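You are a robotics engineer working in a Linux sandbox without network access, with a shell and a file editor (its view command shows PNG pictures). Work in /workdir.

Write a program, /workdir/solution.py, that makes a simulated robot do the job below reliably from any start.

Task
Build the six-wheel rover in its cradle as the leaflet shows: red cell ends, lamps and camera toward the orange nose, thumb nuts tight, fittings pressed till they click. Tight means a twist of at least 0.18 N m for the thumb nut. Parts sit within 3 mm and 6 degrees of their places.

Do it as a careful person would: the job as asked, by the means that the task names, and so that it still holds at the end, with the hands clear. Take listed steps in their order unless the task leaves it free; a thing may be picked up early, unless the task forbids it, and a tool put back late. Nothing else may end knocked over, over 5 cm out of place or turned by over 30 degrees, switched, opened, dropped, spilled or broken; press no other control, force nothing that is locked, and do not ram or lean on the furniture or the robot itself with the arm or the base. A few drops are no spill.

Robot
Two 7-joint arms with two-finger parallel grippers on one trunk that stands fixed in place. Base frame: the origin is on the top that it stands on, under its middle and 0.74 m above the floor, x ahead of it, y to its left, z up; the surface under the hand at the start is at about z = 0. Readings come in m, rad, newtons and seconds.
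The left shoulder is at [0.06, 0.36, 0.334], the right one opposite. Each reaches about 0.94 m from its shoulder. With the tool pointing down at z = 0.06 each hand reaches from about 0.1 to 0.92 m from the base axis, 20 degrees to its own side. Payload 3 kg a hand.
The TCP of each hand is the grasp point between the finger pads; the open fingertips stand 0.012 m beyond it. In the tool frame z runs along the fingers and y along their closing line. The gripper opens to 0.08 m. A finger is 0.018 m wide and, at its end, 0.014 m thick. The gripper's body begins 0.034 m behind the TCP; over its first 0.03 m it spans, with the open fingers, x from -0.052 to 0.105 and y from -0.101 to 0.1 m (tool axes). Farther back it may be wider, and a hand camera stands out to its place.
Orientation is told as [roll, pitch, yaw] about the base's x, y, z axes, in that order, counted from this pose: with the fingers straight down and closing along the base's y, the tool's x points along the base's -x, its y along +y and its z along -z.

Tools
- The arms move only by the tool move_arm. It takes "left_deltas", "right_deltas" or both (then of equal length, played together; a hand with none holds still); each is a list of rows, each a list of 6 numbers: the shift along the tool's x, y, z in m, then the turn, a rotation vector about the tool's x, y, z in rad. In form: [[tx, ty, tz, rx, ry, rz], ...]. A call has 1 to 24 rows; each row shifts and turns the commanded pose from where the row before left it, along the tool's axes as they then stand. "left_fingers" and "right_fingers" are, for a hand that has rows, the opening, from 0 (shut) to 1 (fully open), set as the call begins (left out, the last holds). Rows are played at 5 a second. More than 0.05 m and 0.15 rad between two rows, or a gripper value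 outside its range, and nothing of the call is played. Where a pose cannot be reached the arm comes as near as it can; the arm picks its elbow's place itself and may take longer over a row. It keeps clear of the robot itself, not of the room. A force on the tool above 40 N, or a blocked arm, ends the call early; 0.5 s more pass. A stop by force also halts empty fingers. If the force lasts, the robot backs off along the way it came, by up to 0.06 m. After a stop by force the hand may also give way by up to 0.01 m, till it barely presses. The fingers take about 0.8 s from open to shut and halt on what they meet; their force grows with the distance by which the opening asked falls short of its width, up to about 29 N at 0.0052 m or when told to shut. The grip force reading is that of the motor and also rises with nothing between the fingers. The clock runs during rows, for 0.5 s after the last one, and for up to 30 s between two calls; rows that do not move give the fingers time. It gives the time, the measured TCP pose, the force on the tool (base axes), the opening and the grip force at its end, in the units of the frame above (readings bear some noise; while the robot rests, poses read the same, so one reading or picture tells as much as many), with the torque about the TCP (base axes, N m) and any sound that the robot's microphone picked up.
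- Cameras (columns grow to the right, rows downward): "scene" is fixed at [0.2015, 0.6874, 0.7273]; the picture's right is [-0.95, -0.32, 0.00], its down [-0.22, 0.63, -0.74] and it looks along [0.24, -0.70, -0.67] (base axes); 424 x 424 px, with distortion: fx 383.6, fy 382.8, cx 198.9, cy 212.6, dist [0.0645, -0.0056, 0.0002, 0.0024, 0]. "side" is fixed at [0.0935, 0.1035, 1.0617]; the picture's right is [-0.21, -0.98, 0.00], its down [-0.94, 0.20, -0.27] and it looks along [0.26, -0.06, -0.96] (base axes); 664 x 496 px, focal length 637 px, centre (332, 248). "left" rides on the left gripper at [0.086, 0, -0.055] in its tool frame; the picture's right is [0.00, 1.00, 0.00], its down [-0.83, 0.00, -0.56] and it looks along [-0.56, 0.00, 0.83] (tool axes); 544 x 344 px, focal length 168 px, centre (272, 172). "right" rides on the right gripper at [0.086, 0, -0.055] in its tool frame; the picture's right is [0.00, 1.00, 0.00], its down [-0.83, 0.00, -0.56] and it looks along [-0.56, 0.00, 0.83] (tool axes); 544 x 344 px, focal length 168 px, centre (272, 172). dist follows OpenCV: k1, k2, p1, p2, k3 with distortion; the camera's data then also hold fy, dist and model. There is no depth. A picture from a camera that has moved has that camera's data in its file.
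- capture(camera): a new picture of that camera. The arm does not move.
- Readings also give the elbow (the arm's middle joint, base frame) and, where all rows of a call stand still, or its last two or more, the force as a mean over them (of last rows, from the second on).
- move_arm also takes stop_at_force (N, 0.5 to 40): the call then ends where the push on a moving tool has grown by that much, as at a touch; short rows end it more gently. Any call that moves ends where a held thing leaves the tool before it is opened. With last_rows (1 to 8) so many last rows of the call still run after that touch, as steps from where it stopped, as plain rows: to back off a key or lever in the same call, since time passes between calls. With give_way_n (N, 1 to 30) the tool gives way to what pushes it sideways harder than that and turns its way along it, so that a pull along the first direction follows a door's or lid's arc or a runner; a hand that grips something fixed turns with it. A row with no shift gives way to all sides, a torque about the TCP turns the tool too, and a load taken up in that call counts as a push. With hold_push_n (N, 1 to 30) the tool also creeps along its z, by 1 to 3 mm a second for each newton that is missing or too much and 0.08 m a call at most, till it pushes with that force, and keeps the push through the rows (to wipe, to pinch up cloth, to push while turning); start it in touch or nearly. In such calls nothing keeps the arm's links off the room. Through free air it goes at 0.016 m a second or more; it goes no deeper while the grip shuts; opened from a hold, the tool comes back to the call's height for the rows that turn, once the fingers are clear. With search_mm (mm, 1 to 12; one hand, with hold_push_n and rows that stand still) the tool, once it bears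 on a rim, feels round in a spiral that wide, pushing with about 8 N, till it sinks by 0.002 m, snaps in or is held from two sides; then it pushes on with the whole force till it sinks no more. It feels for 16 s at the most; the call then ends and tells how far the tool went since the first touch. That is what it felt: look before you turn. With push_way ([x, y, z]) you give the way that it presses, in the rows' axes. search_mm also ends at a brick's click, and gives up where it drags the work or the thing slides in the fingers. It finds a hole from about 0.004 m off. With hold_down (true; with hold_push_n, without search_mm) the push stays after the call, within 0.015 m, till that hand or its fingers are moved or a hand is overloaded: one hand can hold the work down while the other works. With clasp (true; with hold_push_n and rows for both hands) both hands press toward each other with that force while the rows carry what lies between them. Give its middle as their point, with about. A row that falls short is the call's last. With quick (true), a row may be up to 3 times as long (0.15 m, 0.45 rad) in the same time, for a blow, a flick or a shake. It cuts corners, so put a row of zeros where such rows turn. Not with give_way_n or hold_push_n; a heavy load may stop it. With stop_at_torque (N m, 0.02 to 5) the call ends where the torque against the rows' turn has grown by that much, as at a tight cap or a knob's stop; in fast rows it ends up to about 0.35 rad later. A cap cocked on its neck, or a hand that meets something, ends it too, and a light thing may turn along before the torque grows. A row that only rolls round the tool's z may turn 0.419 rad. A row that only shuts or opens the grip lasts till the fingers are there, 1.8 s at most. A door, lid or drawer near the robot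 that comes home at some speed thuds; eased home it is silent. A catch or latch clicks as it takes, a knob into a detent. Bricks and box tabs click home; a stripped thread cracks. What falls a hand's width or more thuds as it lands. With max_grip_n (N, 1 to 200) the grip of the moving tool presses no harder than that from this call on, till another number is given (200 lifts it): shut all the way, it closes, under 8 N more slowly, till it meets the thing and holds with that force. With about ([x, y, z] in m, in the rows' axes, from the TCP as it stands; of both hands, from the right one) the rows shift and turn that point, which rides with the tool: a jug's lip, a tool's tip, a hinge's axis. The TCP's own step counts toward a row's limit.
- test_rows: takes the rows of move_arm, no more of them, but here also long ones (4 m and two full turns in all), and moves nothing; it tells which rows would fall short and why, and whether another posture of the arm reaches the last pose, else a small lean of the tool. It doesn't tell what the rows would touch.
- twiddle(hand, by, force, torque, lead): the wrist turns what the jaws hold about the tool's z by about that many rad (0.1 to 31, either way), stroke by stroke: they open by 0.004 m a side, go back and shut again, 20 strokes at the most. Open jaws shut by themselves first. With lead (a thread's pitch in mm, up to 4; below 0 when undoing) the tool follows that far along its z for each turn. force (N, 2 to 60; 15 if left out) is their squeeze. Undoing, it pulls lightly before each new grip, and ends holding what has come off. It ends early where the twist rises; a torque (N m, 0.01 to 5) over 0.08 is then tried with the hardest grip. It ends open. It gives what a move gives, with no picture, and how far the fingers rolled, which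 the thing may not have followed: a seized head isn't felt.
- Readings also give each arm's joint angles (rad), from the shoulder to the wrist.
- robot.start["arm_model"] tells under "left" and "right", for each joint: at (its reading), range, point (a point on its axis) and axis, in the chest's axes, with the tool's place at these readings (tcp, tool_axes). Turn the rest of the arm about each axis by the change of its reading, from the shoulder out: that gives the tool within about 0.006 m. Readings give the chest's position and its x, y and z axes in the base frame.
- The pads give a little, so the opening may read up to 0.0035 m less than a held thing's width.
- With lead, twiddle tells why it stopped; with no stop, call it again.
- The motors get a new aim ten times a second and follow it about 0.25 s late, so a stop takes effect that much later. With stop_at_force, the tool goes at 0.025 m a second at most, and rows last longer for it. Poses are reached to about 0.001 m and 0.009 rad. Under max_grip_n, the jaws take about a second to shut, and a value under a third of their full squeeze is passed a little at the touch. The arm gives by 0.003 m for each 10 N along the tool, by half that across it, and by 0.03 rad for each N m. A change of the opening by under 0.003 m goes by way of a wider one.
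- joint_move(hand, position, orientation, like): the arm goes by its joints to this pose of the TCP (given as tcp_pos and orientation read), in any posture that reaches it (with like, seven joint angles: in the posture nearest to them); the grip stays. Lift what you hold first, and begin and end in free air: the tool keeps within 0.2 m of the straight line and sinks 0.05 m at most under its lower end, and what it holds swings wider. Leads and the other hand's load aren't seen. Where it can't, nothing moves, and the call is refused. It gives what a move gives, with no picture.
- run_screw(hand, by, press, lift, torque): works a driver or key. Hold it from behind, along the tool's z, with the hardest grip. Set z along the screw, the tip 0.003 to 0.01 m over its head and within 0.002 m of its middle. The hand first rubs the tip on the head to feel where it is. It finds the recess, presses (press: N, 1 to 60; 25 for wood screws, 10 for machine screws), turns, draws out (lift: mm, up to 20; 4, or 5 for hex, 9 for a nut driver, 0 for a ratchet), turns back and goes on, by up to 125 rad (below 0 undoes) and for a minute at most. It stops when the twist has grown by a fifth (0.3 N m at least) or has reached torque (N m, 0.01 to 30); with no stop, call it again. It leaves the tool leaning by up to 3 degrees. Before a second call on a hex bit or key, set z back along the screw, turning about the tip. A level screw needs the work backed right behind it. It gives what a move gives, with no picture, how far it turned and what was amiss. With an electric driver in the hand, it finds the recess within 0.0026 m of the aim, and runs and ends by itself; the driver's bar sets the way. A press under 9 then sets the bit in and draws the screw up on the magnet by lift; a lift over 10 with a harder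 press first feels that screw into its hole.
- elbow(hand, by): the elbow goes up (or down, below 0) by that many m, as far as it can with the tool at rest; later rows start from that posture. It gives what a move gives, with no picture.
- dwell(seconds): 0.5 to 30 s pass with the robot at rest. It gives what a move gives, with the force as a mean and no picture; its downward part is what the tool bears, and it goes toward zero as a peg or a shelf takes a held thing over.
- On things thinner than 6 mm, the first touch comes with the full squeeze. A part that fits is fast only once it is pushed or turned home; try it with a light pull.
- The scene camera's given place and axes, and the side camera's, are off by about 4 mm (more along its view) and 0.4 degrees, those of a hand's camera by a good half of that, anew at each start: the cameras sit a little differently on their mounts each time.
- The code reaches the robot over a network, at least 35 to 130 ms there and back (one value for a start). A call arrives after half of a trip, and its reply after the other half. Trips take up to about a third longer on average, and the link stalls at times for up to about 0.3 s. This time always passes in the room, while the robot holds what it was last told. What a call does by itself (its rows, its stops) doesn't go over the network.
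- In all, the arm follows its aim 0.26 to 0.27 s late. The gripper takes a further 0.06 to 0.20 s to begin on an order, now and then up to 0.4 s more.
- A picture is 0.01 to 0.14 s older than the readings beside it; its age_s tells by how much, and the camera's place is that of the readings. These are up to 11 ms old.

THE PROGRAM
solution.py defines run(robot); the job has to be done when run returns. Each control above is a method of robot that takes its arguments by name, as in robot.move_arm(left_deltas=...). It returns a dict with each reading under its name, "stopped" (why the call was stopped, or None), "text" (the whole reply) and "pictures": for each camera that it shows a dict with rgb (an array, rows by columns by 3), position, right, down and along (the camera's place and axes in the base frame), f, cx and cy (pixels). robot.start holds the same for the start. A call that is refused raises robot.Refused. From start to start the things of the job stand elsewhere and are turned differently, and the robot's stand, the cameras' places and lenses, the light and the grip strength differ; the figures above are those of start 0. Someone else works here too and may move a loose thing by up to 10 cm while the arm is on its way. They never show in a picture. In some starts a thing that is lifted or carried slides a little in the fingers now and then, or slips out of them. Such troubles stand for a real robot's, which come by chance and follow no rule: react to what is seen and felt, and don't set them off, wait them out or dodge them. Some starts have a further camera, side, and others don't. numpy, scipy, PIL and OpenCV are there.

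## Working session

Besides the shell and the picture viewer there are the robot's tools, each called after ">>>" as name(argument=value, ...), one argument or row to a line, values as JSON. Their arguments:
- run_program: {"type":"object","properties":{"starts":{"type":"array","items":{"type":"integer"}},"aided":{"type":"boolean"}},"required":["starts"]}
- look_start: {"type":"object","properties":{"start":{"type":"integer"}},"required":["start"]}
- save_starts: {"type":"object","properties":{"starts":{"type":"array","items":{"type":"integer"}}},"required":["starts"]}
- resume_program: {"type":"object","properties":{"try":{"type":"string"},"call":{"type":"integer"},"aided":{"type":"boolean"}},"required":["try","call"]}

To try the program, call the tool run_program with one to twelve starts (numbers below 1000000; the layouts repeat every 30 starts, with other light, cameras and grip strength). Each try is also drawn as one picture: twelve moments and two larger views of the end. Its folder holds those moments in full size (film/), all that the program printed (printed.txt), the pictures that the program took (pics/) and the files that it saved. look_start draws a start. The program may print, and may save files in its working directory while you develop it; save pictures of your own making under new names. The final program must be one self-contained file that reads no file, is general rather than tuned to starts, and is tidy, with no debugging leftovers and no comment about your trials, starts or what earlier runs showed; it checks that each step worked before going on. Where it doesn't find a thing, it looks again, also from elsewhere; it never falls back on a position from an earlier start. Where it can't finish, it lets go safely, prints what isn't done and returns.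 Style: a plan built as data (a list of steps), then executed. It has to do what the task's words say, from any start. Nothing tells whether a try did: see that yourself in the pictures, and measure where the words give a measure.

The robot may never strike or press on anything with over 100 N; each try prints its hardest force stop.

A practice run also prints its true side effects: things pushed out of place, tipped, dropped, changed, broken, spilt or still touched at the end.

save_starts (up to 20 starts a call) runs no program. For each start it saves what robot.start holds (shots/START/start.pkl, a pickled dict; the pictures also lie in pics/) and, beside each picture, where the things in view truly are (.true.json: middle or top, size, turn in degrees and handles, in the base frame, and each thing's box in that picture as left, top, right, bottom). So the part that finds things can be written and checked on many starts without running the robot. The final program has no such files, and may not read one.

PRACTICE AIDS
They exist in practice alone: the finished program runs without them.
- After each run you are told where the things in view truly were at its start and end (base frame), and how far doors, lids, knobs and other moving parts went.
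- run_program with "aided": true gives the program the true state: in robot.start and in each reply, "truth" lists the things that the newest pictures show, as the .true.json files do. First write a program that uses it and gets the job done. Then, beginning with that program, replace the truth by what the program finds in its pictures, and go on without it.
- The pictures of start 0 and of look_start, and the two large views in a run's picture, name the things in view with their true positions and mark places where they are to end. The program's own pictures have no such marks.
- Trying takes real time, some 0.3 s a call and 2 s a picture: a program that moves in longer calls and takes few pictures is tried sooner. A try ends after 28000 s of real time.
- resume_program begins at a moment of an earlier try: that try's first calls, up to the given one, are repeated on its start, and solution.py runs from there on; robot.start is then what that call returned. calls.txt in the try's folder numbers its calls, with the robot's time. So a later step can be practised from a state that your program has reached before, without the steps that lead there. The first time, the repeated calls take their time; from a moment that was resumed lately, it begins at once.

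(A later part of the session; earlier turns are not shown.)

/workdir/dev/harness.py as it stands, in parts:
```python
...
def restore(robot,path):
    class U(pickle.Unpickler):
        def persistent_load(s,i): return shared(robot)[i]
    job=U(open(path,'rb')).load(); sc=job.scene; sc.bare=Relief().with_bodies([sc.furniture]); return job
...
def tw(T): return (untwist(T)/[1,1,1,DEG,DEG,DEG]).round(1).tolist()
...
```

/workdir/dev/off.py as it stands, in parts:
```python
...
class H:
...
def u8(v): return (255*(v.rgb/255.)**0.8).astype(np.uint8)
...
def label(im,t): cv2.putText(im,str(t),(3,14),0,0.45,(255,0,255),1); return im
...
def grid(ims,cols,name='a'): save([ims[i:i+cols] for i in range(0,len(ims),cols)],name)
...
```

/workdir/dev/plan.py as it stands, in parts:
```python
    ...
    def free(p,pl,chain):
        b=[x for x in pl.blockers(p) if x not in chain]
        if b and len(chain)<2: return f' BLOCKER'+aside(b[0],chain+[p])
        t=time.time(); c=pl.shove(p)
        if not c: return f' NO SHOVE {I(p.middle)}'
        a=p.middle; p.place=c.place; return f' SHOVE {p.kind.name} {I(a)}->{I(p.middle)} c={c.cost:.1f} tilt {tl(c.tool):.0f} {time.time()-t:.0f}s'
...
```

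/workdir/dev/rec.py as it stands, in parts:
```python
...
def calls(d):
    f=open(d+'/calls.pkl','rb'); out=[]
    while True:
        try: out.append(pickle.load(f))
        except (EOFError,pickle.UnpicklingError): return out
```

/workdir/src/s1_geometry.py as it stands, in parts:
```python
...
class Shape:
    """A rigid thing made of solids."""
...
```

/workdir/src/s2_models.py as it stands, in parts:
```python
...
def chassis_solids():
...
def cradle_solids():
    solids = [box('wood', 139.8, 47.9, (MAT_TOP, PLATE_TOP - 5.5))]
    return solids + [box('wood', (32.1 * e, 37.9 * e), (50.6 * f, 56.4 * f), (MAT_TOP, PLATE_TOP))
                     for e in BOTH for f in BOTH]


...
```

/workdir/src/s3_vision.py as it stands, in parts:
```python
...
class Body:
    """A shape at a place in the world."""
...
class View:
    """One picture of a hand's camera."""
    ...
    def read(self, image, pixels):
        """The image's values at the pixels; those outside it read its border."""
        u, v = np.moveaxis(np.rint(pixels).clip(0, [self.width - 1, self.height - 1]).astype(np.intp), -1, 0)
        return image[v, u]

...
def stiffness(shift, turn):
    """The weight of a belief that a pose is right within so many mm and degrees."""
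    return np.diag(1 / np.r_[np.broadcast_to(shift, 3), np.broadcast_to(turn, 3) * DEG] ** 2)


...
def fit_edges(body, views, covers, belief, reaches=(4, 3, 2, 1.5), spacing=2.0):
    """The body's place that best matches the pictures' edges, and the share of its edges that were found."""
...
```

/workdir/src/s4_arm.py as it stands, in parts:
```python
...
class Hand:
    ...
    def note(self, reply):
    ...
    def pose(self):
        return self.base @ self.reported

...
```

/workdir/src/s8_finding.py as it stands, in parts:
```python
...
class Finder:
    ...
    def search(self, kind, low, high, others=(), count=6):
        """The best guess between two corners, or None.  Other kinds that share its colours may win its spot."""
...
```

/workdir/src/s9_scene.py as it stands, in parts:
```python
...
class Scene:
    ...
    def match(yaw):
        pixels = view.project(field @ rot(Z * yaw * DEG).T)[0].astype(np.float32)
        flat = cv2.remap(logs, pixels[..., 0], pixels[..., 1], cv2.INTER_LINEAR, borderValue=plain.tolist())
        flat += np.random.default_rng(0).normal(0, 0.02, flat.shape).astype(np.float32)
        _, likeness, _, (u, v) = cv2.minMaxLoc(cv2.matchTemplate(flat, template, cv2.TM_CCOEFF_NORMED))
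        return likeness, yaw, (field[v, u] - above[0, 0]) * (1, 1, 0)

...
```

```bash
cd /workdir/runs/023_start11; grep -v -E '^#[0-9]+ (pic|t=[0-9.]+ joint_move)' log.txt | cut -c1-230 | sed -n 1,110p
```

```text
#1 t=1.4 move_arm left=4 f=1.0 -> [448.2, 364.2, 339.5] F [0.1, -0.7, 0.0] op 80.0 
#2 t=2.6 move_arm right=3 f=1.0 -> [449.6, -193.8, 342.2] F [-0.4, 0.7, -0.2] op 80.2 
  scene [('deck', [36, 132, 37]), ('blue wheel', [192, -91, 39]), ('blue wheel', [350, 75, 39]), ('blue wheel', [346, -92, 39]), ('yellow wheel', [-325, -93, 39]), ('yellow wheel', [-225, -117, 39]), ('yellow wheel', [-203, -37, 3
== #47 step 2, cell at x = 40 mm cpu 34
#49 t=90.9 move_arm right=1 -> [537.5, 341.5, 88.3] F [0.5, -0.6, 0.9] op 80.2 
#51 t=91.9 move_arm right=1 -> [537.7, 342.1, 91.5] F [-0.7, 0.1, -0.4] op 80.2 
  guess cell [-320, 238, 9] up [-0.01 -0.21  0.98] m 1.00 s 0.92 lead 999
> take cell left c=0.45 tilt 3 w=18.0 g=[0, 0, 3] at [-321, 238, 18] up [-0.01 -0.05 -1.  ]
#58 t=104.0 move_arm left=1 f=0.45 -> [578.9, 375.5, 107.8] F [0.3, -0.7, -0.3] op 35.9 
#61 t=110.1 move_arm left=2 -> [590.4, 371.5, 59.5] F [0.3, -0.3, 0.5] op 35.9 
  fit take sup 0.98 [-1.2, -1.2, 0.0, -0.0, 0.0, 0.6]
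#63 t=112.7 move_arm left=2 stop_at_force=5.0 -> [587.5, 370.5, 14.6] F [-0.5, -0.4, -0.4] op 35.9 
#64 t=113.9 move_arm left=1 f=0.0 -> [587.6, 370.4, 15.9] F [0.6, -0.7, 1.1] op 16.6 
#65 t=115.1 move_arm left=3 -> [587.8, 370.8, 39.5] F [0.5, 0.4, -0.1] op 16.6 
> offer left c=0.07 tilt 0 w=18.0 g=[0, 0, 2] at [40, 0, 58] up [ 0.  0. -1.]
#66 t=116.1 move_arm left=2 -> [587.1, 370.7, 94.2] F [0.5, 1.0, -1.0] op 16.6 
  fit fitted sup 0.92 [-0.8, -0.1, -0.1, 0.0, 0.1, -0.0]
  fit fitted sup 0.96 [-2.8, -0.1, 2.1, 0.2, -3.1, 0.4]
  fit measure_rover sup 0.57 [-0.1, -0.3, -0.0, -0.0, -0.0, -0.1]
#70 t=123.8 move_arm left=4 -> [349.6, 11.5, 70.6] F [0.3, -0.2, -0.5] op 16.6 
  fit fitted sup 0.88 [-0.8, -0.1, -0.1, 0.1, 0.1, -0.0]
  fit fitted sup 0.82 [-3.1, -0.1, 2.6, 0.1, -4.1, 0.3]
  fit measure_rover sup 0.60 [-0.0, -0.1, 0.0, -0.0, 0.0, 0.0]
> insert from [-0.8  0.  14.6]
#72 t=125.6 move_arm left=2 stop_at_force=7.0 -> [350.1, 10.4, 59.9] F [-0.4, 0.0, -3.2] op 16.6 stopped in row 2 (left hand): force
  rel [0.3 0.5 3.9] F [ 0.  -0.4 -3.2] T [ 0.01 -0.12  0.02]
#73 t=127.8 move_arm left=5 hold_push_n=20.0 push_way=[0.011, -0.003, 1.0] search_mm=4 -> [350.0, 10.3, 55.7] F [0.3, 1.1, 2.3] op 16.6 the left tool went since the first touch: [0.0001, -0.0002, -0.0014] | heard: snap | stopped i
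  rel [ 0.4  0.4 -0.3] F [-1.1  0.3  2.3] T [-0.03 -0.02  0.02]
#74 t=129.1 move_arm left=1 f=0.45 -> [350.0, 10.3, 55.7] F [1.1, 0.6, 0.3] op 35.7 
#75 t=130.7 move_arm left=5 -> [349.6, 10.5, 100.8] F [-0.1, 0.4, -0.1] op 35.7 
  fit is_seated sup 0.85 [-0.1, 0.4, -0.2, -0.3, 0.1, -0.3]
!! Done: step 2, cell at x = 40 mm.
== #76 step 2, cell at x = -40 mm cpu 37
  guess cell [-128, 158, 19] up [-0.   -0.11  0.99] m 1.00 s 0.80 lead 999
> take cell left c=0.71 tilt 13 w=18.0 g=[-2, 0, 18] at [-129, 158, 10] up [-0.    0.15  0.99]
#81 t=141.7 move_arm left=1 f=0.275 -> [499.3, 172.2, 115.6] F [-0.1, 0.4, -0.7] op 21.9 
#82 t=142.9 move_arm left=3 -> [503.5, 165.8, 71.5] F [-0.5, -0.5, -0.7] op 21.9 
  fit take sup 0.79 [-0.1, 0.2, -0.0, -0.0, -0.0, 1.5]
#84 t=145.5 move_arm left=2 stop_at_force=5.0 -> [508.7, 175.2, 27.5] F [0.5, -0.6, 0.3] op 21.9 
#85 t=146.5 move_arm left=1 f=0.0 -> [508.7, 175.2, 27.5] F [0.0, 0.6, -0.9] op 16.7 
#86 t=147.7 move_arm left=3 -> [507.8, 175.2, 52.8] F [1.0, 0.0, 0.2] op 16.7 
> offer left c=0.11 tilt 10 w=18.0 g=[-1, 0, 18] at [-40, 0, 40] up [0. 0. 1.]
#87 t=148.6 move_arm left=1 -> [506.7, 175.5, 94.9] F [0.1, 0.1, -0.6] op 16.7 
  fit fitted sup 0.62 [-1.1, -0.0, -0.1, 0.0, -0.1, -0.0]
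  fit fitted sup 0.83 [-2.4, -0.1, 0.8, 0.1, -0.9, -0.2]
  fit measure_rover sup 0.68 [0.0, -0.1, -0.1, -0.0, -0.0, 0.1]
#90 t=154.6 move_arm left=4 -> [349.3, 93.8, 71.3] F [0.2, 0.9, 0.1] op 16.7 
  fit fitted sup 0.77 [0.0, -0.0, 0.0, 0.0, -0.0, 0.0]
  fit fitted sup 0.84 [0.2, -0.1, -0.2, 0.2, 0.1, 0.2]
  fit measure_rover sup 0.63 [0.0, -0.1, -0.1, -0.0, -0.0, -0.0]
> insert from [-0.6 -0.4 13.2]
#92 t=156.2 move_arm left=2 stop_at_force=7.0 -> [350.9, 91.7, 66.3] F [-0.6, -3.2, -1.9] op 16.7 stopped in row 2 (left hand): force
  rel [1.5 1.2 8.2] F [ 3.2 -0.6 -1.9] T [ 0.02 -0.06 -0.  ]
#93 t=160.0 move_arm left=5 hold_push_n=20.0 push_way=[0.158, -0.006, 0.987] search_mm=4 -> [350.5, 91.8, 56.5] F [-0.2, -1.4, 0.4] op 16.7 the left tool went since the first touch: [-0.0001, 0.0002, -0.0072] | heard: snap | stopp
  rel [ 1.4  0.8 -1.6] F [ 1.4 -0.2  0.4] T [-0.02 -0.   -0.04]
#94 t=161.3 move_arm left=1 f=0.45 -> [350.5, 91.8, 56.4] F [-0.7, 0.9, -0.5] op 35.8 
#95 t=162.9 move_arm left=5 -> [349.7, 99.7, 100.9] F [-0.8, -0.4, -0.2] op 35.8 
  fit is_seated sup 0.87 [-0.3, 0.8, -0.2, -0.5, -0.3, -0.1]
!! Done: step 2, cell at x = -40 mm.
== #96 step 3, blue wheel at x = 70 mm cpu 40
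  guess blue wheel [192, -91, 39] up [ 0.01 -0.02  1.  ] m 1.00 s 0.78 lead 574
> take blue wheel left c=0.56 tilt 1 w=18.0 g=[0, 26, 45] at [182, -97, 28] up [ 0.01 -0.02  1.  ]
#101 t=171.1 move_arm left=1 f=0.45 -> [265.0, -154.3, 137.9] F [0.1, -0.9, -0.7] op 35.8 
  fit take sup 0.85 [0.1, -0.4, 0.0, -0.0, 0.0, 0.1]
#104 t=176.7 move_arm left=2 stop_at_force=5.0 -> [266.6, -155.0, 71.9] F [0.5, -0.7, 0.3] op 35.8 
#105 t=177.9 move_arm left=1 f=0.0 -> [266.7, -155.1, 72.0] F [1.0, -0.1, 0.0] op 19.0 
#106 t=179.1 move_arm left=3 -> [266.5, -154.9, 96.3] F [0.8, -0.3, -1.4] op 19.0 
> offer left c=0.33 tilt 0 w=18.0 g=[0, 26, 45] at [70, 35, 36] up [0. 0. 1.]
#107 t=179.9 move_arm left=1 -> [266.6, -155.5, 140.7] F [-0.2, -0.4, -0.6] op 19.0 
#110 t=183.6 move_arm left=2 -> [411.5, -20.4, 119.3] F [0.7, 0.0, -0.6] op 19.0 
  fit fitted sup 0.81 [-0.2, -0.1, -0.1, 0.6, 0.9, 0.0]
  fit fitted sup 0.91 [0.2, -0.1, -1.0, 0.3, 1.2, 0.2]
  fit measure_rover sup 0.71 [-0.9, 0.9, -0.0, 0.0, -0.0, -0.1]
#112 t=185.1 move_arm left=4 -> [413.3, -18.9, 95.3] F [1.4, 0.1, -1.0] op 19.0 
  fit fitted sup 0.83 [-0.2, -0.1, -0.1, 0.6, 0.8, 0.0]
  fit fitted sup 0.90 [0.1, -0.1, -1.0, 0.2, 1.2, 0.3]
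  fit measure_rover sup 0.66 [0.0, -0.1, 0.0, 0.0, 0.0, 0.1]
> insert from [ 0.1  1.  14.5]
#114 t=187.1 move_arm left=2 stop_at_force=7.0 -> [412.3, -19.9, 81.2] F [0.3, -1.2, 0.6] op 19.0 heard: snap | stopped in row 2 (left hand): force
  rel [ 1.1 -0.   0.4] F [1.2 0.3 0.6] T [-0.11  0.12  0.06]
#115 t=188.2 move_arm left=1 f=0.45 -> [411.0, -19.0, 81.5] F [-0.1, 0.6, 0.0] op 36.3 
#116 t=189.8 move_arm left=5 -> [410.4, -17.7, 126.1] F [-0.5, 0.1, -0.1] op 36.3 
  fit is_seated sup 0.81 [0.7, -0.2, 1.0, 0.1, 0.3, -0.9]
!! Done: step 3, blue wheel at x = 70 mm.
== #117 step 3, blue wheel at x = -70 mm cpu 43
  guess blue wheel [350, 75, 39] up [-0. -0.  1.] m 1.00 s 0.83 lead 900
> take blue wheel left c=0.57 tilt 0 w=18.0 g=[0, 26, 45] at [347, 87, 27] up [-0. -0.  1.]
#122 t=197.5 move_arm left=1 f=0.45 -> [417.7, -289.0, 138.7] F [0.3, 0.8, 0.4] op 36.3 
  fit take sup 0.81 [-0.1, 0.3, -0.0, 0.0, 0.0, -0.2]
#125 t=205.4 move_arm left=2 stop_at_force=5.0 -> [411.4, -304.1, 72.2] F [0.2, -1.1, -1.1] op 36.3 
#126 t=206.6 move_arm left=1 f=0.0 -> [411.4, -304.1, 72.4] F [-1.4, 0.3, 0.0] op 19.3 
#127 t=207.8 move_arm left=3 -> [411.2, -304.4, 98.1] F [-0.8, -0.9, 0.2] op 19.3 
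> offer left c=0.39 tilt 0 w=18.0 g=[0, 26, 45] at [-71, 36, 36] up [0. 0. 1.]
#128 t=208.6 move_arm left=1 -> [410.9, -305.1, 139.3] F [-0.8, -0.2, -1.0] op 19.3 
#131 t=214.3 move_arm left=2 -> [412.0, 120.0, 119.5] F [0.4, 1.0, 0.0] op 19.3 
  fit fitted sup 0.84 [-0.3, -0.1, -0.0, 0.3, -0.3, -0.3]
  fit fitted sup 0.85 [-0.3, -0.2, -0.1, 0.2, -0.3, -0.5]
  fit measure_rover sup 0.67 [0.3, -0.2, -0.0, 0.0, 0.0, -0.2]
#133 t=215.9 move_arm left=4 -> [413.0, 120.1, 94.7] F [0.7, -0.3, -1.0] op 19.3 
  fit fitted sup 0.77 [-0.4, -0.1, -0.0, 0.3, -0.3, -0.2]
  fit fitted sup 0.78 [-0.6, -0.1, -0.1, 0.3, -0.1, -0.0]
  fit measure_rover sup 0.69 [-0.1, 0.0, -0.1, 0.0, 0.0, 0.1]
> insert from [ 0.4  0.7 13.7]
#135 t=217.4 move_arm left=2 stop_at_force=7.0 -> [412.3, 120.4, 88.5] F [0.4, -0.1, -0.9] op 19.3 stopped in row 2 (left hand): force
  rel [0.1 0.  7.5] F [ 0.1  0.4 -0.9] T [-0.02  0.04  0.  ]
#136 t=219.5 move_arm left=5 hold_push_n=20.0 push_way=[-0.009, -0.007, 1.0] search_mm=4 -> [413.2, 119.9, 81.3] F [-1.0, -0.2, 0.9] op 19.3 the left tool went since the first touch: [0.0008, -0.0003, -0.0012] | heard: snap | stop
  rel [0.6 0.9 0.3] F [ 0.2 -1.   0.9] T [ 0.09 -0.11  0.  ]
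#137 t=220.5 move_arm left=1 f=0.45 -> [413.2, 119.9, 81.3] F [0.5, 0.4, -0.4] op 36.5 
#138 t=222.2 move_arm left=5 -> [414.5, 120.0, 126.1] F [0.0, -0.1, 0.1] op 36.5 
  fit is_seated sup 0.86 [0.5, 0.1, 0.6, -0.4, 0.4, -0.8]
```

```bash
cd /workdir/dev; cat > lg.py <<'E'
"""lg.py RUN [from [to]] [-v]: short view of a log"""
import sys,re,glob
v='-v' in sys.argv; a=[x for x in sys.argv[1:] if x!='-v']
d=glob.glob(f'/workdir/runs/{a[0]}*')[0]; lo=int(a[1]) if len(a)>1 else 0; hi=int(a[2]) if len(a)>2 else 1e9; n=0
for l in open(d+'/log.txt'):
    l=l.rstrip(); m=re.match(r'#(\d+)',l)
    if m:
        n=int(m.group(1))
        if not v and not re.search('stopped|heard|REFUSED|reach|twiddle',l): continue
        l=re.sub(r' push_way=\[.*?\]| t=[\d.]+| move_arm|the (left|right) tool went since the first touch|\((left|right) hand\)|stopped in row \d+ ','',l)
        if not v: l=re.sub(r' F \[.*?\]','',l)
    if lo<=n<=hi: print(l.replace(', ',',').replace('-0.0','0').replace('.0,',',').replace('.0]',']')[:(600 if 'scene' in l and v else 200)])
E
python3 lg.py 023 139 230
```

```text
  fit is_seated sup 0.86 [0.5,0.1,0.6,-0.4,0.4,-0.8]
!! Done: step 3,blue wheel at x = -70 mm.
== #139 step 3,blue wheel at x = 0 mm cpu 45
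#140 joint_move REFUSED it found no way there; nothing moved
#142 joint_move REFUSED it found no way there; nothing moved
#144 joint_move REFUSED it found no way there; nothing moved
!! In step 3,blue wheel at x = 0 mm: the left arm cannot get there: it found no way there; nothing moved.
== #144 step 3,blue wheel at x = 0 mm cpu 45
#145 joint_move REFUSED it found no way there; nothing moved
#147 joint_move REFUSED it found no way there; nothing moved
#148 joint_move REFUSED it found no way there; nothing moved
!! In step 3,blue wheel at x = 0 mm: the left arm cannot get there: it found no way there; nothing moved.
== #148 step 3,blue wheel at x = 0 mm cpu 46
  guess blue wheel [346,-91,38] up [0.01 0.01 1.  ] m 1.00 s 0.82 lead 812
> take blue wheel left c=0.14 tilt 1 w=33.6 g=[0,4,23] at [337,-84,27] up [0.01 0.01 1.  ]
  fit take sup 0.83 [0.4,-0.9,0,0.1,0.1,0.1]
> offer left c=0.06 tilt 0 w=33.6 g=[0,4,24] at [-1,36,36] up [0. 0. 1.]
#161 joint_move  -> [372.8,-43.5,148.8] op 0.0 stopped : the held thing left the tool; the commanded pose is now the measured one
!! In step 3,blue wheel at x = 0 mm: the left hand was stopped: stopped (left hand): the held thing left the tool; the commanded pose is now the measured one.
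== #161 step 3,blue wheel at x = 0 mm cpu 47
  scene [('deck',[36,132,37]),('yellow wheel',[-325,-93,39]),('yellow wheel',[-225,-117,39]),('yellow wheel',[-203,-37,39]),('solar panel',[317,204,16]),('camera',[255,93,21]),('thumb nut',[-322,113,1
  guess blue wheel [166,-17,72] up [ 0.99 04 -0.16] m 0.56 s 0.34 lead 234
  guess blue wheel [164,-18,79] up [ 0.87 07 -0.49] m 0.41 s 0.30 lead 507
  scene [('deck',[36,132,37]),('yellow wheel',[-325,-93,39]),('yellow wheel',[-225,-117,39]),('yellow wheel',[-203,-37,39]),('solar panel',[317,204,16]),('camera',[255,93,21]),('thumb nut',[-322,113,1
  scene [('deck',[36,132,37]),('yellow wheel',[-325,-93,39]),('yellow wheel',[-225,-117,39]),('yellow wheel',[-203,-37,39]),('solar panel',[317,204,16]),('camera',[255,93,21]),('thumb nut',[-322,113,1
  scene [('deck',[36,132,37]),('yellow wheel',[-325,-93,39]),('yellow wheel',[-225,-117,39]),('yellow wheel',[-203,-37,39]),('solar panel',[317,204,16]),('camera',[255,93,21]),('thumb nut',[-322,113,1
  scene [('deck',[36,132,37]),('yellow wheel',[-325,-93,39]),('yellow wheel',[-225,-117,39]),('yellow wheel',[-203,-37,39]),('solar panel',[317,204,16]),('camera',[255,93,21]),('thumb nut',[-322,113,1
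!! In step 3,blue wheel at x = 0 mm: things have been moved.
== #194 step 3,blue wheel at x = 0 mm cpu 54
  scene [('deck',[36,132,37]),('yellow wheel',[-325,-93,39]),('yellow wheel',[-225,-117,39]),('yellow wheel',[-203,-37,39]),('solar panel',[317,204,16]),('camera',[255,93,21]),('thumb nut',[-322,113,1
  scene [('deck',[36,132,37]),('yellow wheel',[-325,-93,39]),('yellow wheel',[-225,-117,39]),('yellow wheel',[-203,-37,39]),('solar panel',[317,204,16]),('camera',[255,93,21]),('thumb nut',[-322,113,1
  scene [('deck',[36,132,37]),('yellow wheel',[-325,-93,39]),('yellow wheel',[-225,-117,39]),('yellow wheel',[-203,-37,39]),('solar panel',[317,204,16]),('camera',[255,93,21]),('thumb nut',[-322,113,1
  scene [('deck',[36,132,37]),('yellow wheel',[-325,-93,39]),('yellow wheel',[-225,-117,39]),('yellow wheel',[-203,-37,39]),('solar panel',[317,204,16]),('camera',[255,93,21]),('thumb nut',[-322,113,1
  scene [('deck',[36,132,37]),('yellow wheel',[-325,-93,39]),('yellow wheel',[-225,-117,39]),('yellow wheel',[-203,-37,39]),('solar panel',[317,204,16]),('camera',[255,93,21]),('thumb nut',[-322,113,1
!! In step 3,blue wheel at x = 0 mm: things have been moved.
== #227 step 3,blue wheel at x = 0 mm cpu 60
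```

```bash
cd /workdir/dev; python3 lg.py 023 139 172 -v | grep -v scene | cut -c1-150; grep -n '#227 step' -A400 ../runs/023_start11/log.txt | grep '!!' | cut -c1-200; python3 - <<'E'
from off import *
from rec import calls
C=calls('/workdir/runs/023_start11')
for k in (138,140,141,142,143,144):
    n,kw,r=C[k]; print(k,n,np.round(kw.get('position',0),3),np.round(kw.get('orientation',0),2),np.round(kw.get('like',0),2), '' if isinstance(r,str) else np.round(r['left_joint angles'],2))
P=[(k,r['pictures'][kw['camera']]['rgb']) for k,(n,kw,r) in enumerate(C) if n=='capture' and k>160][:4]
grid([label((255*(im/255.)**0.8).astype(np.uint8),k) for k,im in P],2)
E
```

```text
#139 pic 44 left
  fit is_seated sup 0.86 [0.5,0.1,0.6,-0.4,0.4,-0.8]
!! Done: step 3,blue wheel at x = -70 mm.
== #139 step 3,blue wheel at x = 0 mm cpu 45
#140 joint_move REFUSED it found no way there; nothing moved
#141 joint_move  -> [388.4,-101.3,137.3] F [-0.1,0.2,0.1] op 36.5
#142 joint_move REFUSED it found no way there; nothing moved
#143 joint_move  -> [327,-207.2,138.6] F [-0.4,-0.9,0.5] op 36.5
#144 joint_move REFUSED it found no way there; nothing moved
!! In step 3,blue wheel at x = 0 mm: the left arm cannot get there: it found no way there; nothing moved.
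== #144 step 3,blue wheel at x = 0 mm cpu 45
#145 joint_move REFUSED it found no way there; nothing moved
#146 joint_move  -> [305.6,-258.6,137.9] F [-0.1,-0.4,-0.4] op 36.5
#147 joint_move REFUSED it found no way there; nothing moved
#148 joint_move REFUSED it found no way there; nothing moved
!! In step 3,blue wheel at x = 0 mm: the left arm cannot get there: it found no way there; nothing moved.
== #148 step 3,blue wheel at x = 0 mm cpu 46
#149 joint_move  -> [342,-296.3,93.2] F [0,0.9,1.2] op 36.5
#150 pic 45 left
#151 joint_move  -> [321.7,-316.2,102.6] F [-0.1,0.8,-0.1] op 36.5
#152 joint_move  -> [257.8,-282.2,138.1] F [0,-0.9,-0.4] op 36.5
#153 pic 46 left
  guess blue wheel [346,-91,38] up [0.01 0.01 1.  ] m 1.00 s 0.82 lead 812
> take blue wheel left c=0.14 tilt 1 w=33.6 g=[0,4,23] at [337,-84,27] up [0.01 0.01 1.  ]
#154 left=1 f=0.645 -> [257.8,-282.3,138] F [0.7,0.3,-1.2] op 51.3
#155 left=5 -> [264.4,-289.3,94.4] F [-0.2,0.5,0.2] op 51.3
#156 pic 47 left
  fit take sup 0.83 [0.4,-0.9,0,0.1,0.1,0.1]
#157 left=2 stop_at_force=5.0 -> [261.5,-290,50.9] F [0,0.9,0.4] op 51.3
#158 left=1 f=0.0 -> [261.5,-290,51] F [0.4,-0.6,0.5] op 33.5
#159 left=3 -> [261.8,-291.1,75.6] F [-0.4,-0.2,-0.2] op 33.5
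> offer left c=0.06 tilt 0 w=33.6 g=[0,4,24] at [-1,36,36] up [0. 0. 1.]
#160 left=1 -> [261.9,-291,118.6] F [1,0.2,-0.2] op 33.5
#161 joint_move  -> [372.8,-43.5,148.8] F [-0.1,0.2,-0.4] op 0.0 stopped : the held thing left the tool; the commanded pose is now the measured one
!! In step 3,blue wheel at x = 0 mm: the left hand was stopped: stopped (left hand): the held thing left the tool; the commanded pose is now the measu
== #161 step 3,blue wheel at x = 0 mm cpu 47
#162 left=4 -> [372.7,-43.2,179.5] F [-0.4,0.3,0.4] op 0.0
#163 left=5 -> [430.4,-42.7,184.9] F [0.3,-0.2,0.7] op 0.0
#164 pic 48 left
#165 joint_move  -> [310.8,-7.6,181.7] F [0.8,0.9,0.7] op 0.0
#166 pic 49 left
#167 joint_move  -> [369.7,-127.3,145] F [0.1,-0.3,-0.4] op 0.0
#168 pic 50 left
#169 joint_move  -> [363.2,-109.9,146.4] F [0.4,1.1,-0.6] op 0.0
#170 pic 51 left
  guess blue wheel [166,-17,72] up [ 0.99 04 -0.16] m 0.56 s 0.34 lead 234
#171 joint_move  -> [351.3,-69.8,135] F [0.5,0.4,-0.2] op 0.0
#172 pic 52 left
  guess blue wheel [164,-18,79] up [ 0.87 07 -0.49] m 0.41 s 0.30 lead 507
327-!! In step 3, blue wheel at x = 0 mm: the right arm cannot get there: it found no way there; nothing moved.
338-!! In step 3, blue wheel at x = 0 mm: things have been moved.
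359-!! In step 3, blue wheel at x = 0 mm: things have been moved.
381-!! In step 3, blue wheel at x = 0 mm: things have been moved.
409-!! In step 3, blue wheel at x = 0 mm: things have been moved.
431-!! In step 3, blue wheel at x = 0 mm: things have been moved.
440-!! In step 3, blue wheel at x = 0 mm: things have been moved.
454-!! In step 3, blue wheel at x = 0 mm: things have been moved.
482-!! Giving up: step 3, blue wheel at x = 0 mm does not succeed.
484-!! Going on without that: the right hand fell short of its goal
485-!! Not done: step 3, blue wheel at x = 0 mm.
486-!! Not done: step 4, yellow wheel at x = 70 mm.
487-!! Not done: step 4, yellow wheel at x = -70 mm.
488-!! Not done: step 4, yellow wheel at x = 0 mm.
489-!! Not done: step 5, bumper at x = -128 mm.
490-!! Not done: step 5, lamp bar at x = 128 mm.
491-!! Not done: step 6, deck at x = 0 mm.
492-!! Not done: step 7, thumb nut at x = 96 mm.
493-!! Not done: step 7, thumb nut at x = -96 mm.
494-!! Not done: step 8, canister at x = 60 mm.
495-!! Not done: step 8, solar panel at x = 0 mm.
496-!! Not done: step 9, dish at x = -64 mm.
497-!! Not done: step 9, whip at x = -64 mm.
498-!! Not done: step 9, mast at x = 62 mm.
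499-!! Not done: step 10, camera at x = 0 mm.
138 move_arm 0 0 0 [ 0.58  0.06  0.01  2.63  0.    0.47 -0.98]
140 joint_move [ 0.24 -0.3   0.14] [-0.   -0.    3.14] [ 1.31  0.63  0.    1.68  0.    0.83 -1.84] 
141 joint_move [ 0.39 -0.1   0.14] [-0.01 -0.   -2.36] [ 0.95  0.34  0.01  2.16  0.    0.65 -1.41] [ 0.91  0.35  0.04  2.16 -0.02  0.65 -1.4 ]
142 joint_move [ 0.24 -0.3   0.14] [-0.   -0.    3.14] [ 1.31  0.63  0.    1.68  0.    0.83 -1.84] 
143 joint_move [ 0.33 -0.21  0.14] [-0.   -0.01 -2.75] [ 1.11  0.49  0.02  1.92 -0.01  0.74 -1.62] [ 1.07  0.49  0.07  1.92 -0.04  0.75 -1.59]
144 joint_move [ 0.24 -0.3   0.14] [-0.   -0.    3.14] [ 1.31  0.63  0.    1.68  0.    0.83 -1.84] 
```

View /workdir/v/a.png

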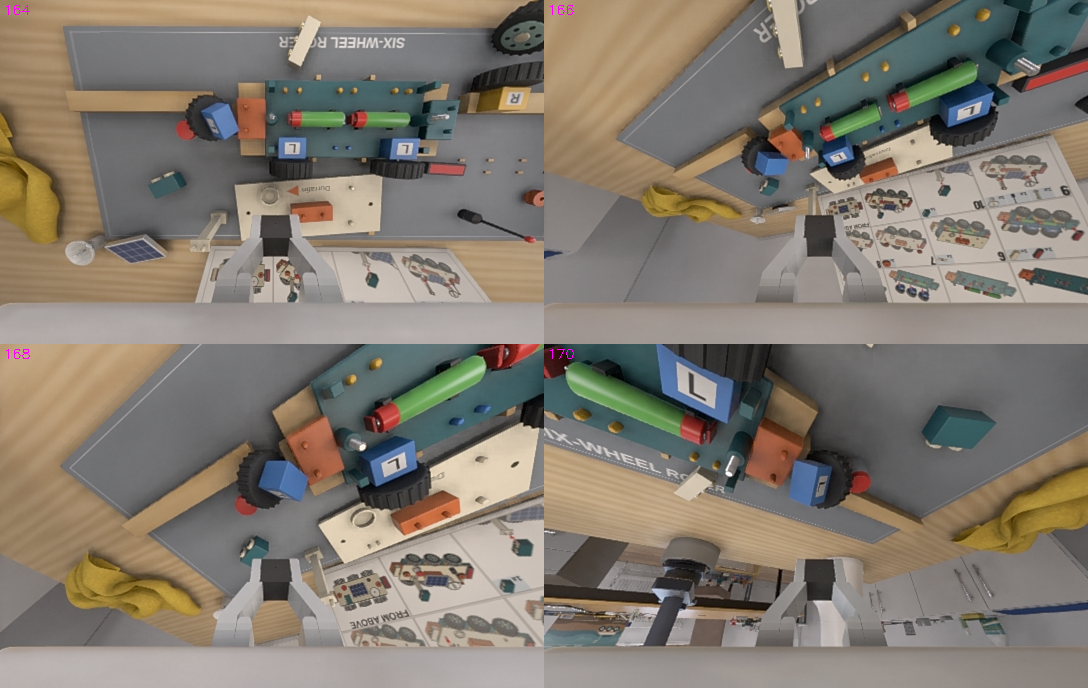

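```bash
cd /workdir/dev; cat > ana.py <<'E'
"""views of a harness run, with the calibration of its snapshots"""
from off import *
import harness
from harness import *
def load_run(run,at=None):
    d=glob.glob(f'/workdir/runs/{run}*')[0]; C=calls(d); snaps=sorted(int(f.split('_')[-1][:-4]) for f in glob.glob(d+'/snap_*.pkl'))
    n=max([s for s in snaps if at is None or s<=at] or snaps[:1])
    class Rb: Refused=Exception
    job=restore(Rb,f'{d}/snap_{n}.pkl'); H={h.name:h for h in job.hands}; first=int(re.search(r'^#(\d+)',open(d+'/log.txt').read(),re.M).group(1))-1
    def view(k):
        for name,kw,r in C[1:k-first+1]:
            if not isinstance(r,str) and name not in('capture','test_rows'):
                for h in H.values(): h.note(r)
        return View(H[kw['camera']],r['pictures'][kw['camera']])
    return job,view,[k+first for k,c in enumerate(C) if c[0]=='capture'],{k+first:c for k,c in enumerate(C)}
def raw(v): return u8(v)
E
cat > t29.py <<'E'
from ana import *
job,view,pics,C=load_run('023',161); sh=Shape(chassis_solids()+cradle_solids())
for k in pics:
    if k>=150 and k<215:
        v=view(k); T,s=fit_edges(Body(sh,pose()),[v],[np.zeros(v.free.shape)],stiffness((9,9,.01),(.01,.01,2)),(12,10,8,6,4,3,2,1.5),3); print(k,v.hand.name[0],'%.2f'%s,tw(T)[:2],tw(T)[5],end=' | ')
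E
python3 t29.py; echo; python3 lg.py 023 172 345 -v | grep -E 'stopped|heard|reach' | cut -c1-220;  python3 lg.py 023 172 345 -v | awk -F'F \\[' 'NF>1{split($2,a,/[],]/); if(a[1]^2+a[2]^2+a[3]^2>9) print}' | cut -c1-150
```

```text
150 l 0.67 [-0.0, 2.3] -0.3 | 153 l 0.00 [0.0, 0.0] 0.0 | 156 l 0.00 [0.0, 0.0] 0.0 | 164 l 0.70 [-0.5, 0.8] -0.3 | 166 l 0.66 [-0.7, 0.4] -0.0 | 168 l 0.63 [-0.6, 0.5] -0.1 | 170 l 0.63 [-0.8, 1.6] -0.4 | 172 l 0.66 [-1.3, 0.2] -0.0 | 175 l 0.55 [-1.0, 0.8] -0.1 | 178 l 0.80 [-0.5, 1.1] -0.2 | 180 l 0.67 [-0.8, 0.6] -0.0 | 182 l 0.66 [-1.0, 0.1] 0.0 | 184 l 0.60 [-0.6, 1.0] -0.2 | 186 l 0.67 [0.8, 0.1] -0.2 | 188 l 0.00 [0.0, 0.0] 0.0 | 190 l 0.73 [1.3, -1.2] 0.1 | 192 l 0.00 [0.0, 0.0] 0.0 | 194 l 0.60 [-1.0, -0.4] -0.0 | 197 l 0.58 [-0.9, 0.6] -0.0 | 200 l 0.77 [-0.5, 0.9] -0.2 | 202 l 0.69 [-0.7, 0.4] -0.1 | 204 l 0.69 [-1.2, 0.2] 0.0 | 206 l 0.62 [-0.6, 1.2] -0.1 | 208 l 0.69 [0.6, 0.3] -0.2 | 210 l 0.00 [0.0, 0.0] 0.0 | 212 l 0.83 [0.9, -1.3] -0.4 | 214 l 0.00 [0.0, 0.0] 0.0 | 
#342 right=9 -> [259.2,-69.5,87.8] F [-8.9,-10.8,6.2] op 51.8 heard: pop,pop
#342 right=9 -> [259.2,-69.5,87.8] F [-8.9,-10.8,6.2] op 51.8 heard: pop,pop
```

```bash
cd /workdir/dev; python3 lg.py 023 322 345 -v | grep -v scene | cut -c1-170; cat > t29.py <<'E'
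from ana import *
job,view,pics,C=load_run('023',345)
for k in range(338,344):
    n,kw,r=C[k]
    if n!='capture' and not isinstance(r,str): print(k,n,np.round(r['right_tcp_pos'],3),np.round(r['right_orientation'],2),np.round(r['right_joint angles'],2),np.round(r['left_tcp_pos'],2))
print(C[342][2]['text'])
E
python3 t29.py
```

```text
#322 pic 120 left
!! In step 3,blue wheel at x = 0 mm: things have been moved.
== #322 step 3,blue wheel at x = 0 mm cpu 91
#323 joint_move  -> [332.4,-102.5,142.8] F [1,0.7,-0.1] op 0.0
#324 pic 121 left
#325 joint_move  -> [351.3,-99.7,144.9] F [-0.6,-0.2,0.1] op 0.0
#326 pic 122 left
  guess blue wheel [165,1,47] up [ 0.49 -0.66  0.57] m 1.00 s 0.59 lead 429
> take blue wheel right c=2.74 tilt 29 w=33.6 g=[0,-3,20] at [150,-3,48] up [ 0.49 -0.66  0.57]
#327 right=1 f=0.645 -> [200,-659.9,379.9] F [-0.7,-0.2,-0.1] op 51.8
#328 joint_move  -> [199.4,660.2,380.4] F [-0.2,-0.2,0.6] op 0.0
#329 joint_move  -> [458.3,-267.8,320.2] F [-1,0.1,0.6] op 51.8
#330 joint_move  -> [378.2,-102.8,107.8] F [-0.9,-0.4,-0.4] op 51.8
#331 right=1 -> [379.4,-104.7,101.2] F [-1.1,0.6,0.6] op 51.8
#332 pic 123 right
  fit take sup 0.61 [-1.2,-1.6,0,0,-0.1,2.7]
#333 right=2 stop_at_force=5.0 -> [355.2,-107.9,62.2] F [0.1,0.1,-1.1] op 51.8
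#334 right=1 f=0.0 -> [355.7,-107.7,62.6] F [-0.3,-0.5,0.6] op 33.5
#335 right=3 -> [355.7,-108.4,87.1] F [-0.8,-0.1,-0.3] op 33.5
> put right c=0.90 tilt 50 w=33.6 g=[0,-4,20] at [153,-152,17] up [0. 0. 1.]
#336 right=1 -> [356.6,-108.2,129.4] F [0.2,-0.5,-0.7] op 33.5
#337 joint_move  -> [201.6,-101,114.9] F [0.6,0,-0.2] op 33.5
#338 right=3 -> [202.3,-101,56.5] F [-1.1,-0.2,-0.8] op 33.5
#339 pic 124 right
  fit fitted sup 0.36 [0.1,0.1,0,-0.1,0.1,0.1]
  fit fitted sup 0.81 [1.7,0,-3.2,0.3,-3.1,-0.3]
#340 right=2 stop_at_force=3 -> [200.8,-101.5,32.9] F [-0.2,0,1.5] op 33.5 : force
#341 right=1 f=0.645 -> [200.7,-101.6,32.8] F [0.5,0.6,0.4] op 51.8
#342 right=9 -> [259.2,-69.5,87.8] F [-8.9,-10.8,6.2] op 51.8 heard: pop,pop
!! Giving up: step 3,blue wheel at x = 0 mm does not succeed.
#343 right=1 -> [263.1,-66.1,100.8] F [0.2,-0.3,0.3] op 51.8
!! Going on without that: the right hand fell short of its goal
!! Not done: step 3,blue wheel at x = 0 mm.
!! Not done: step 4,yellow wheel at x = 70 mm.
!! Not done: step 4,yellow wheel at x = -70 mm.
!! Not done: step 4,yellow wheel at x = 0 mm.
!! Not done: step 5,bumper at x = -128 mm.
!! Not done: step 5,lamp bar at x = 128 mm.
!! Not done: step 6,deck at x = 0 mm.
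!! Not done: step 7,thumb nut at x = 96 mm.
!! Not done: step 7,thumb nut at x = -96 mm.
!! Not done: step 8,canister at x = 60 mm.
!! Not done: step 8,solar panel at x = 0 mm.
!! Not done: step 9,dish at x = -64 mm.
!! Not done: step 9,whip at x = -64 mm.
!! Not done: step 9,mast at x = 62 mm.
!! Not done: step 10,camera at x = 0 mm.
END done 4 troubles 15 t=547 cpu 93 mem 283 Going on without that: the right hand fell short of its goal
338 move_arm [ 0.2  -0.1   0.06] [-0.    0.86  0.52] [0.86 0.36 0.04 2.48 0.3  1.14 0.14] [0.2  0.66 0.38]
340 move_arm [ 0.2  -0.1   0.03] [0.   0.92 0.52] [0.84 0.47 0.05 2.43 0.31 1.15 0.12] [0.2  0.66 0.38]
341 move_arm [ 0.2  -0.1   0.03] [0.   0.92 0.52] [0.84 0.47 0.05 2.43 0.31 1.15 0.12] [0.2  0.66 0.38]
342 move_arm [ 0.26 -0.07  0.09] [-0.    0.92  0.5 ] [0.81 0.42 0.02 2.26 0.26 1.36 0.16] [0.2  0.66 0.38]
343 move_arm [ 0.26 -0.07  0.1 ] [0.   0.92 0.51] [0.81 0.4  0.03 2.24 0.25 1.4  0.16] [0.2  0.66 0.38]
time_s: 546.1
left_tcp_pos: [0.2002, 0.6599, 0.3803]
left_orientation: [0.0, -0.004, 1.0]
left_ft_force: [-0.2, -1.2, -0.4]
left_wrist_torque: [0.0, -0.03, -0.02]
left_opening: 0.0
left_gripper_force: 24.6
left_joint angles: [-1.1, -0.728, -0.028, 2.608, -0.019, 1.26, -0.115]
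left_elbow: [-0.0089, 0.2269, 0.6227]
right_tcp_pos: [0.2592, -0.0695, 0.0878]
right_orientation: [-0.002, 0.916, 0.5]
right_ft_force: [-8.9, -10.8, 6.2]
right_wrist_torque: [0.34, -0.54, -0.64]
right_opening: 0.0518
right_gripper_force: 0.0
right_joint angles: [0.806, 0.419, 0.024, 2.258, 0.258, 1.36, 0.159]
right_elbow: [0.2016, -0.2109, 0.5917]
right joints allow a turn about the tool's z of: [2.443, -4.712]
chest position: [0.0001, -0.0, 0.3339]
chest axes: [[1.0, 0.0, 0.0001], [0.0, 1.0, 0.0], [-0.0001, 0.0, 1.0]]
heard: pop, pop
```

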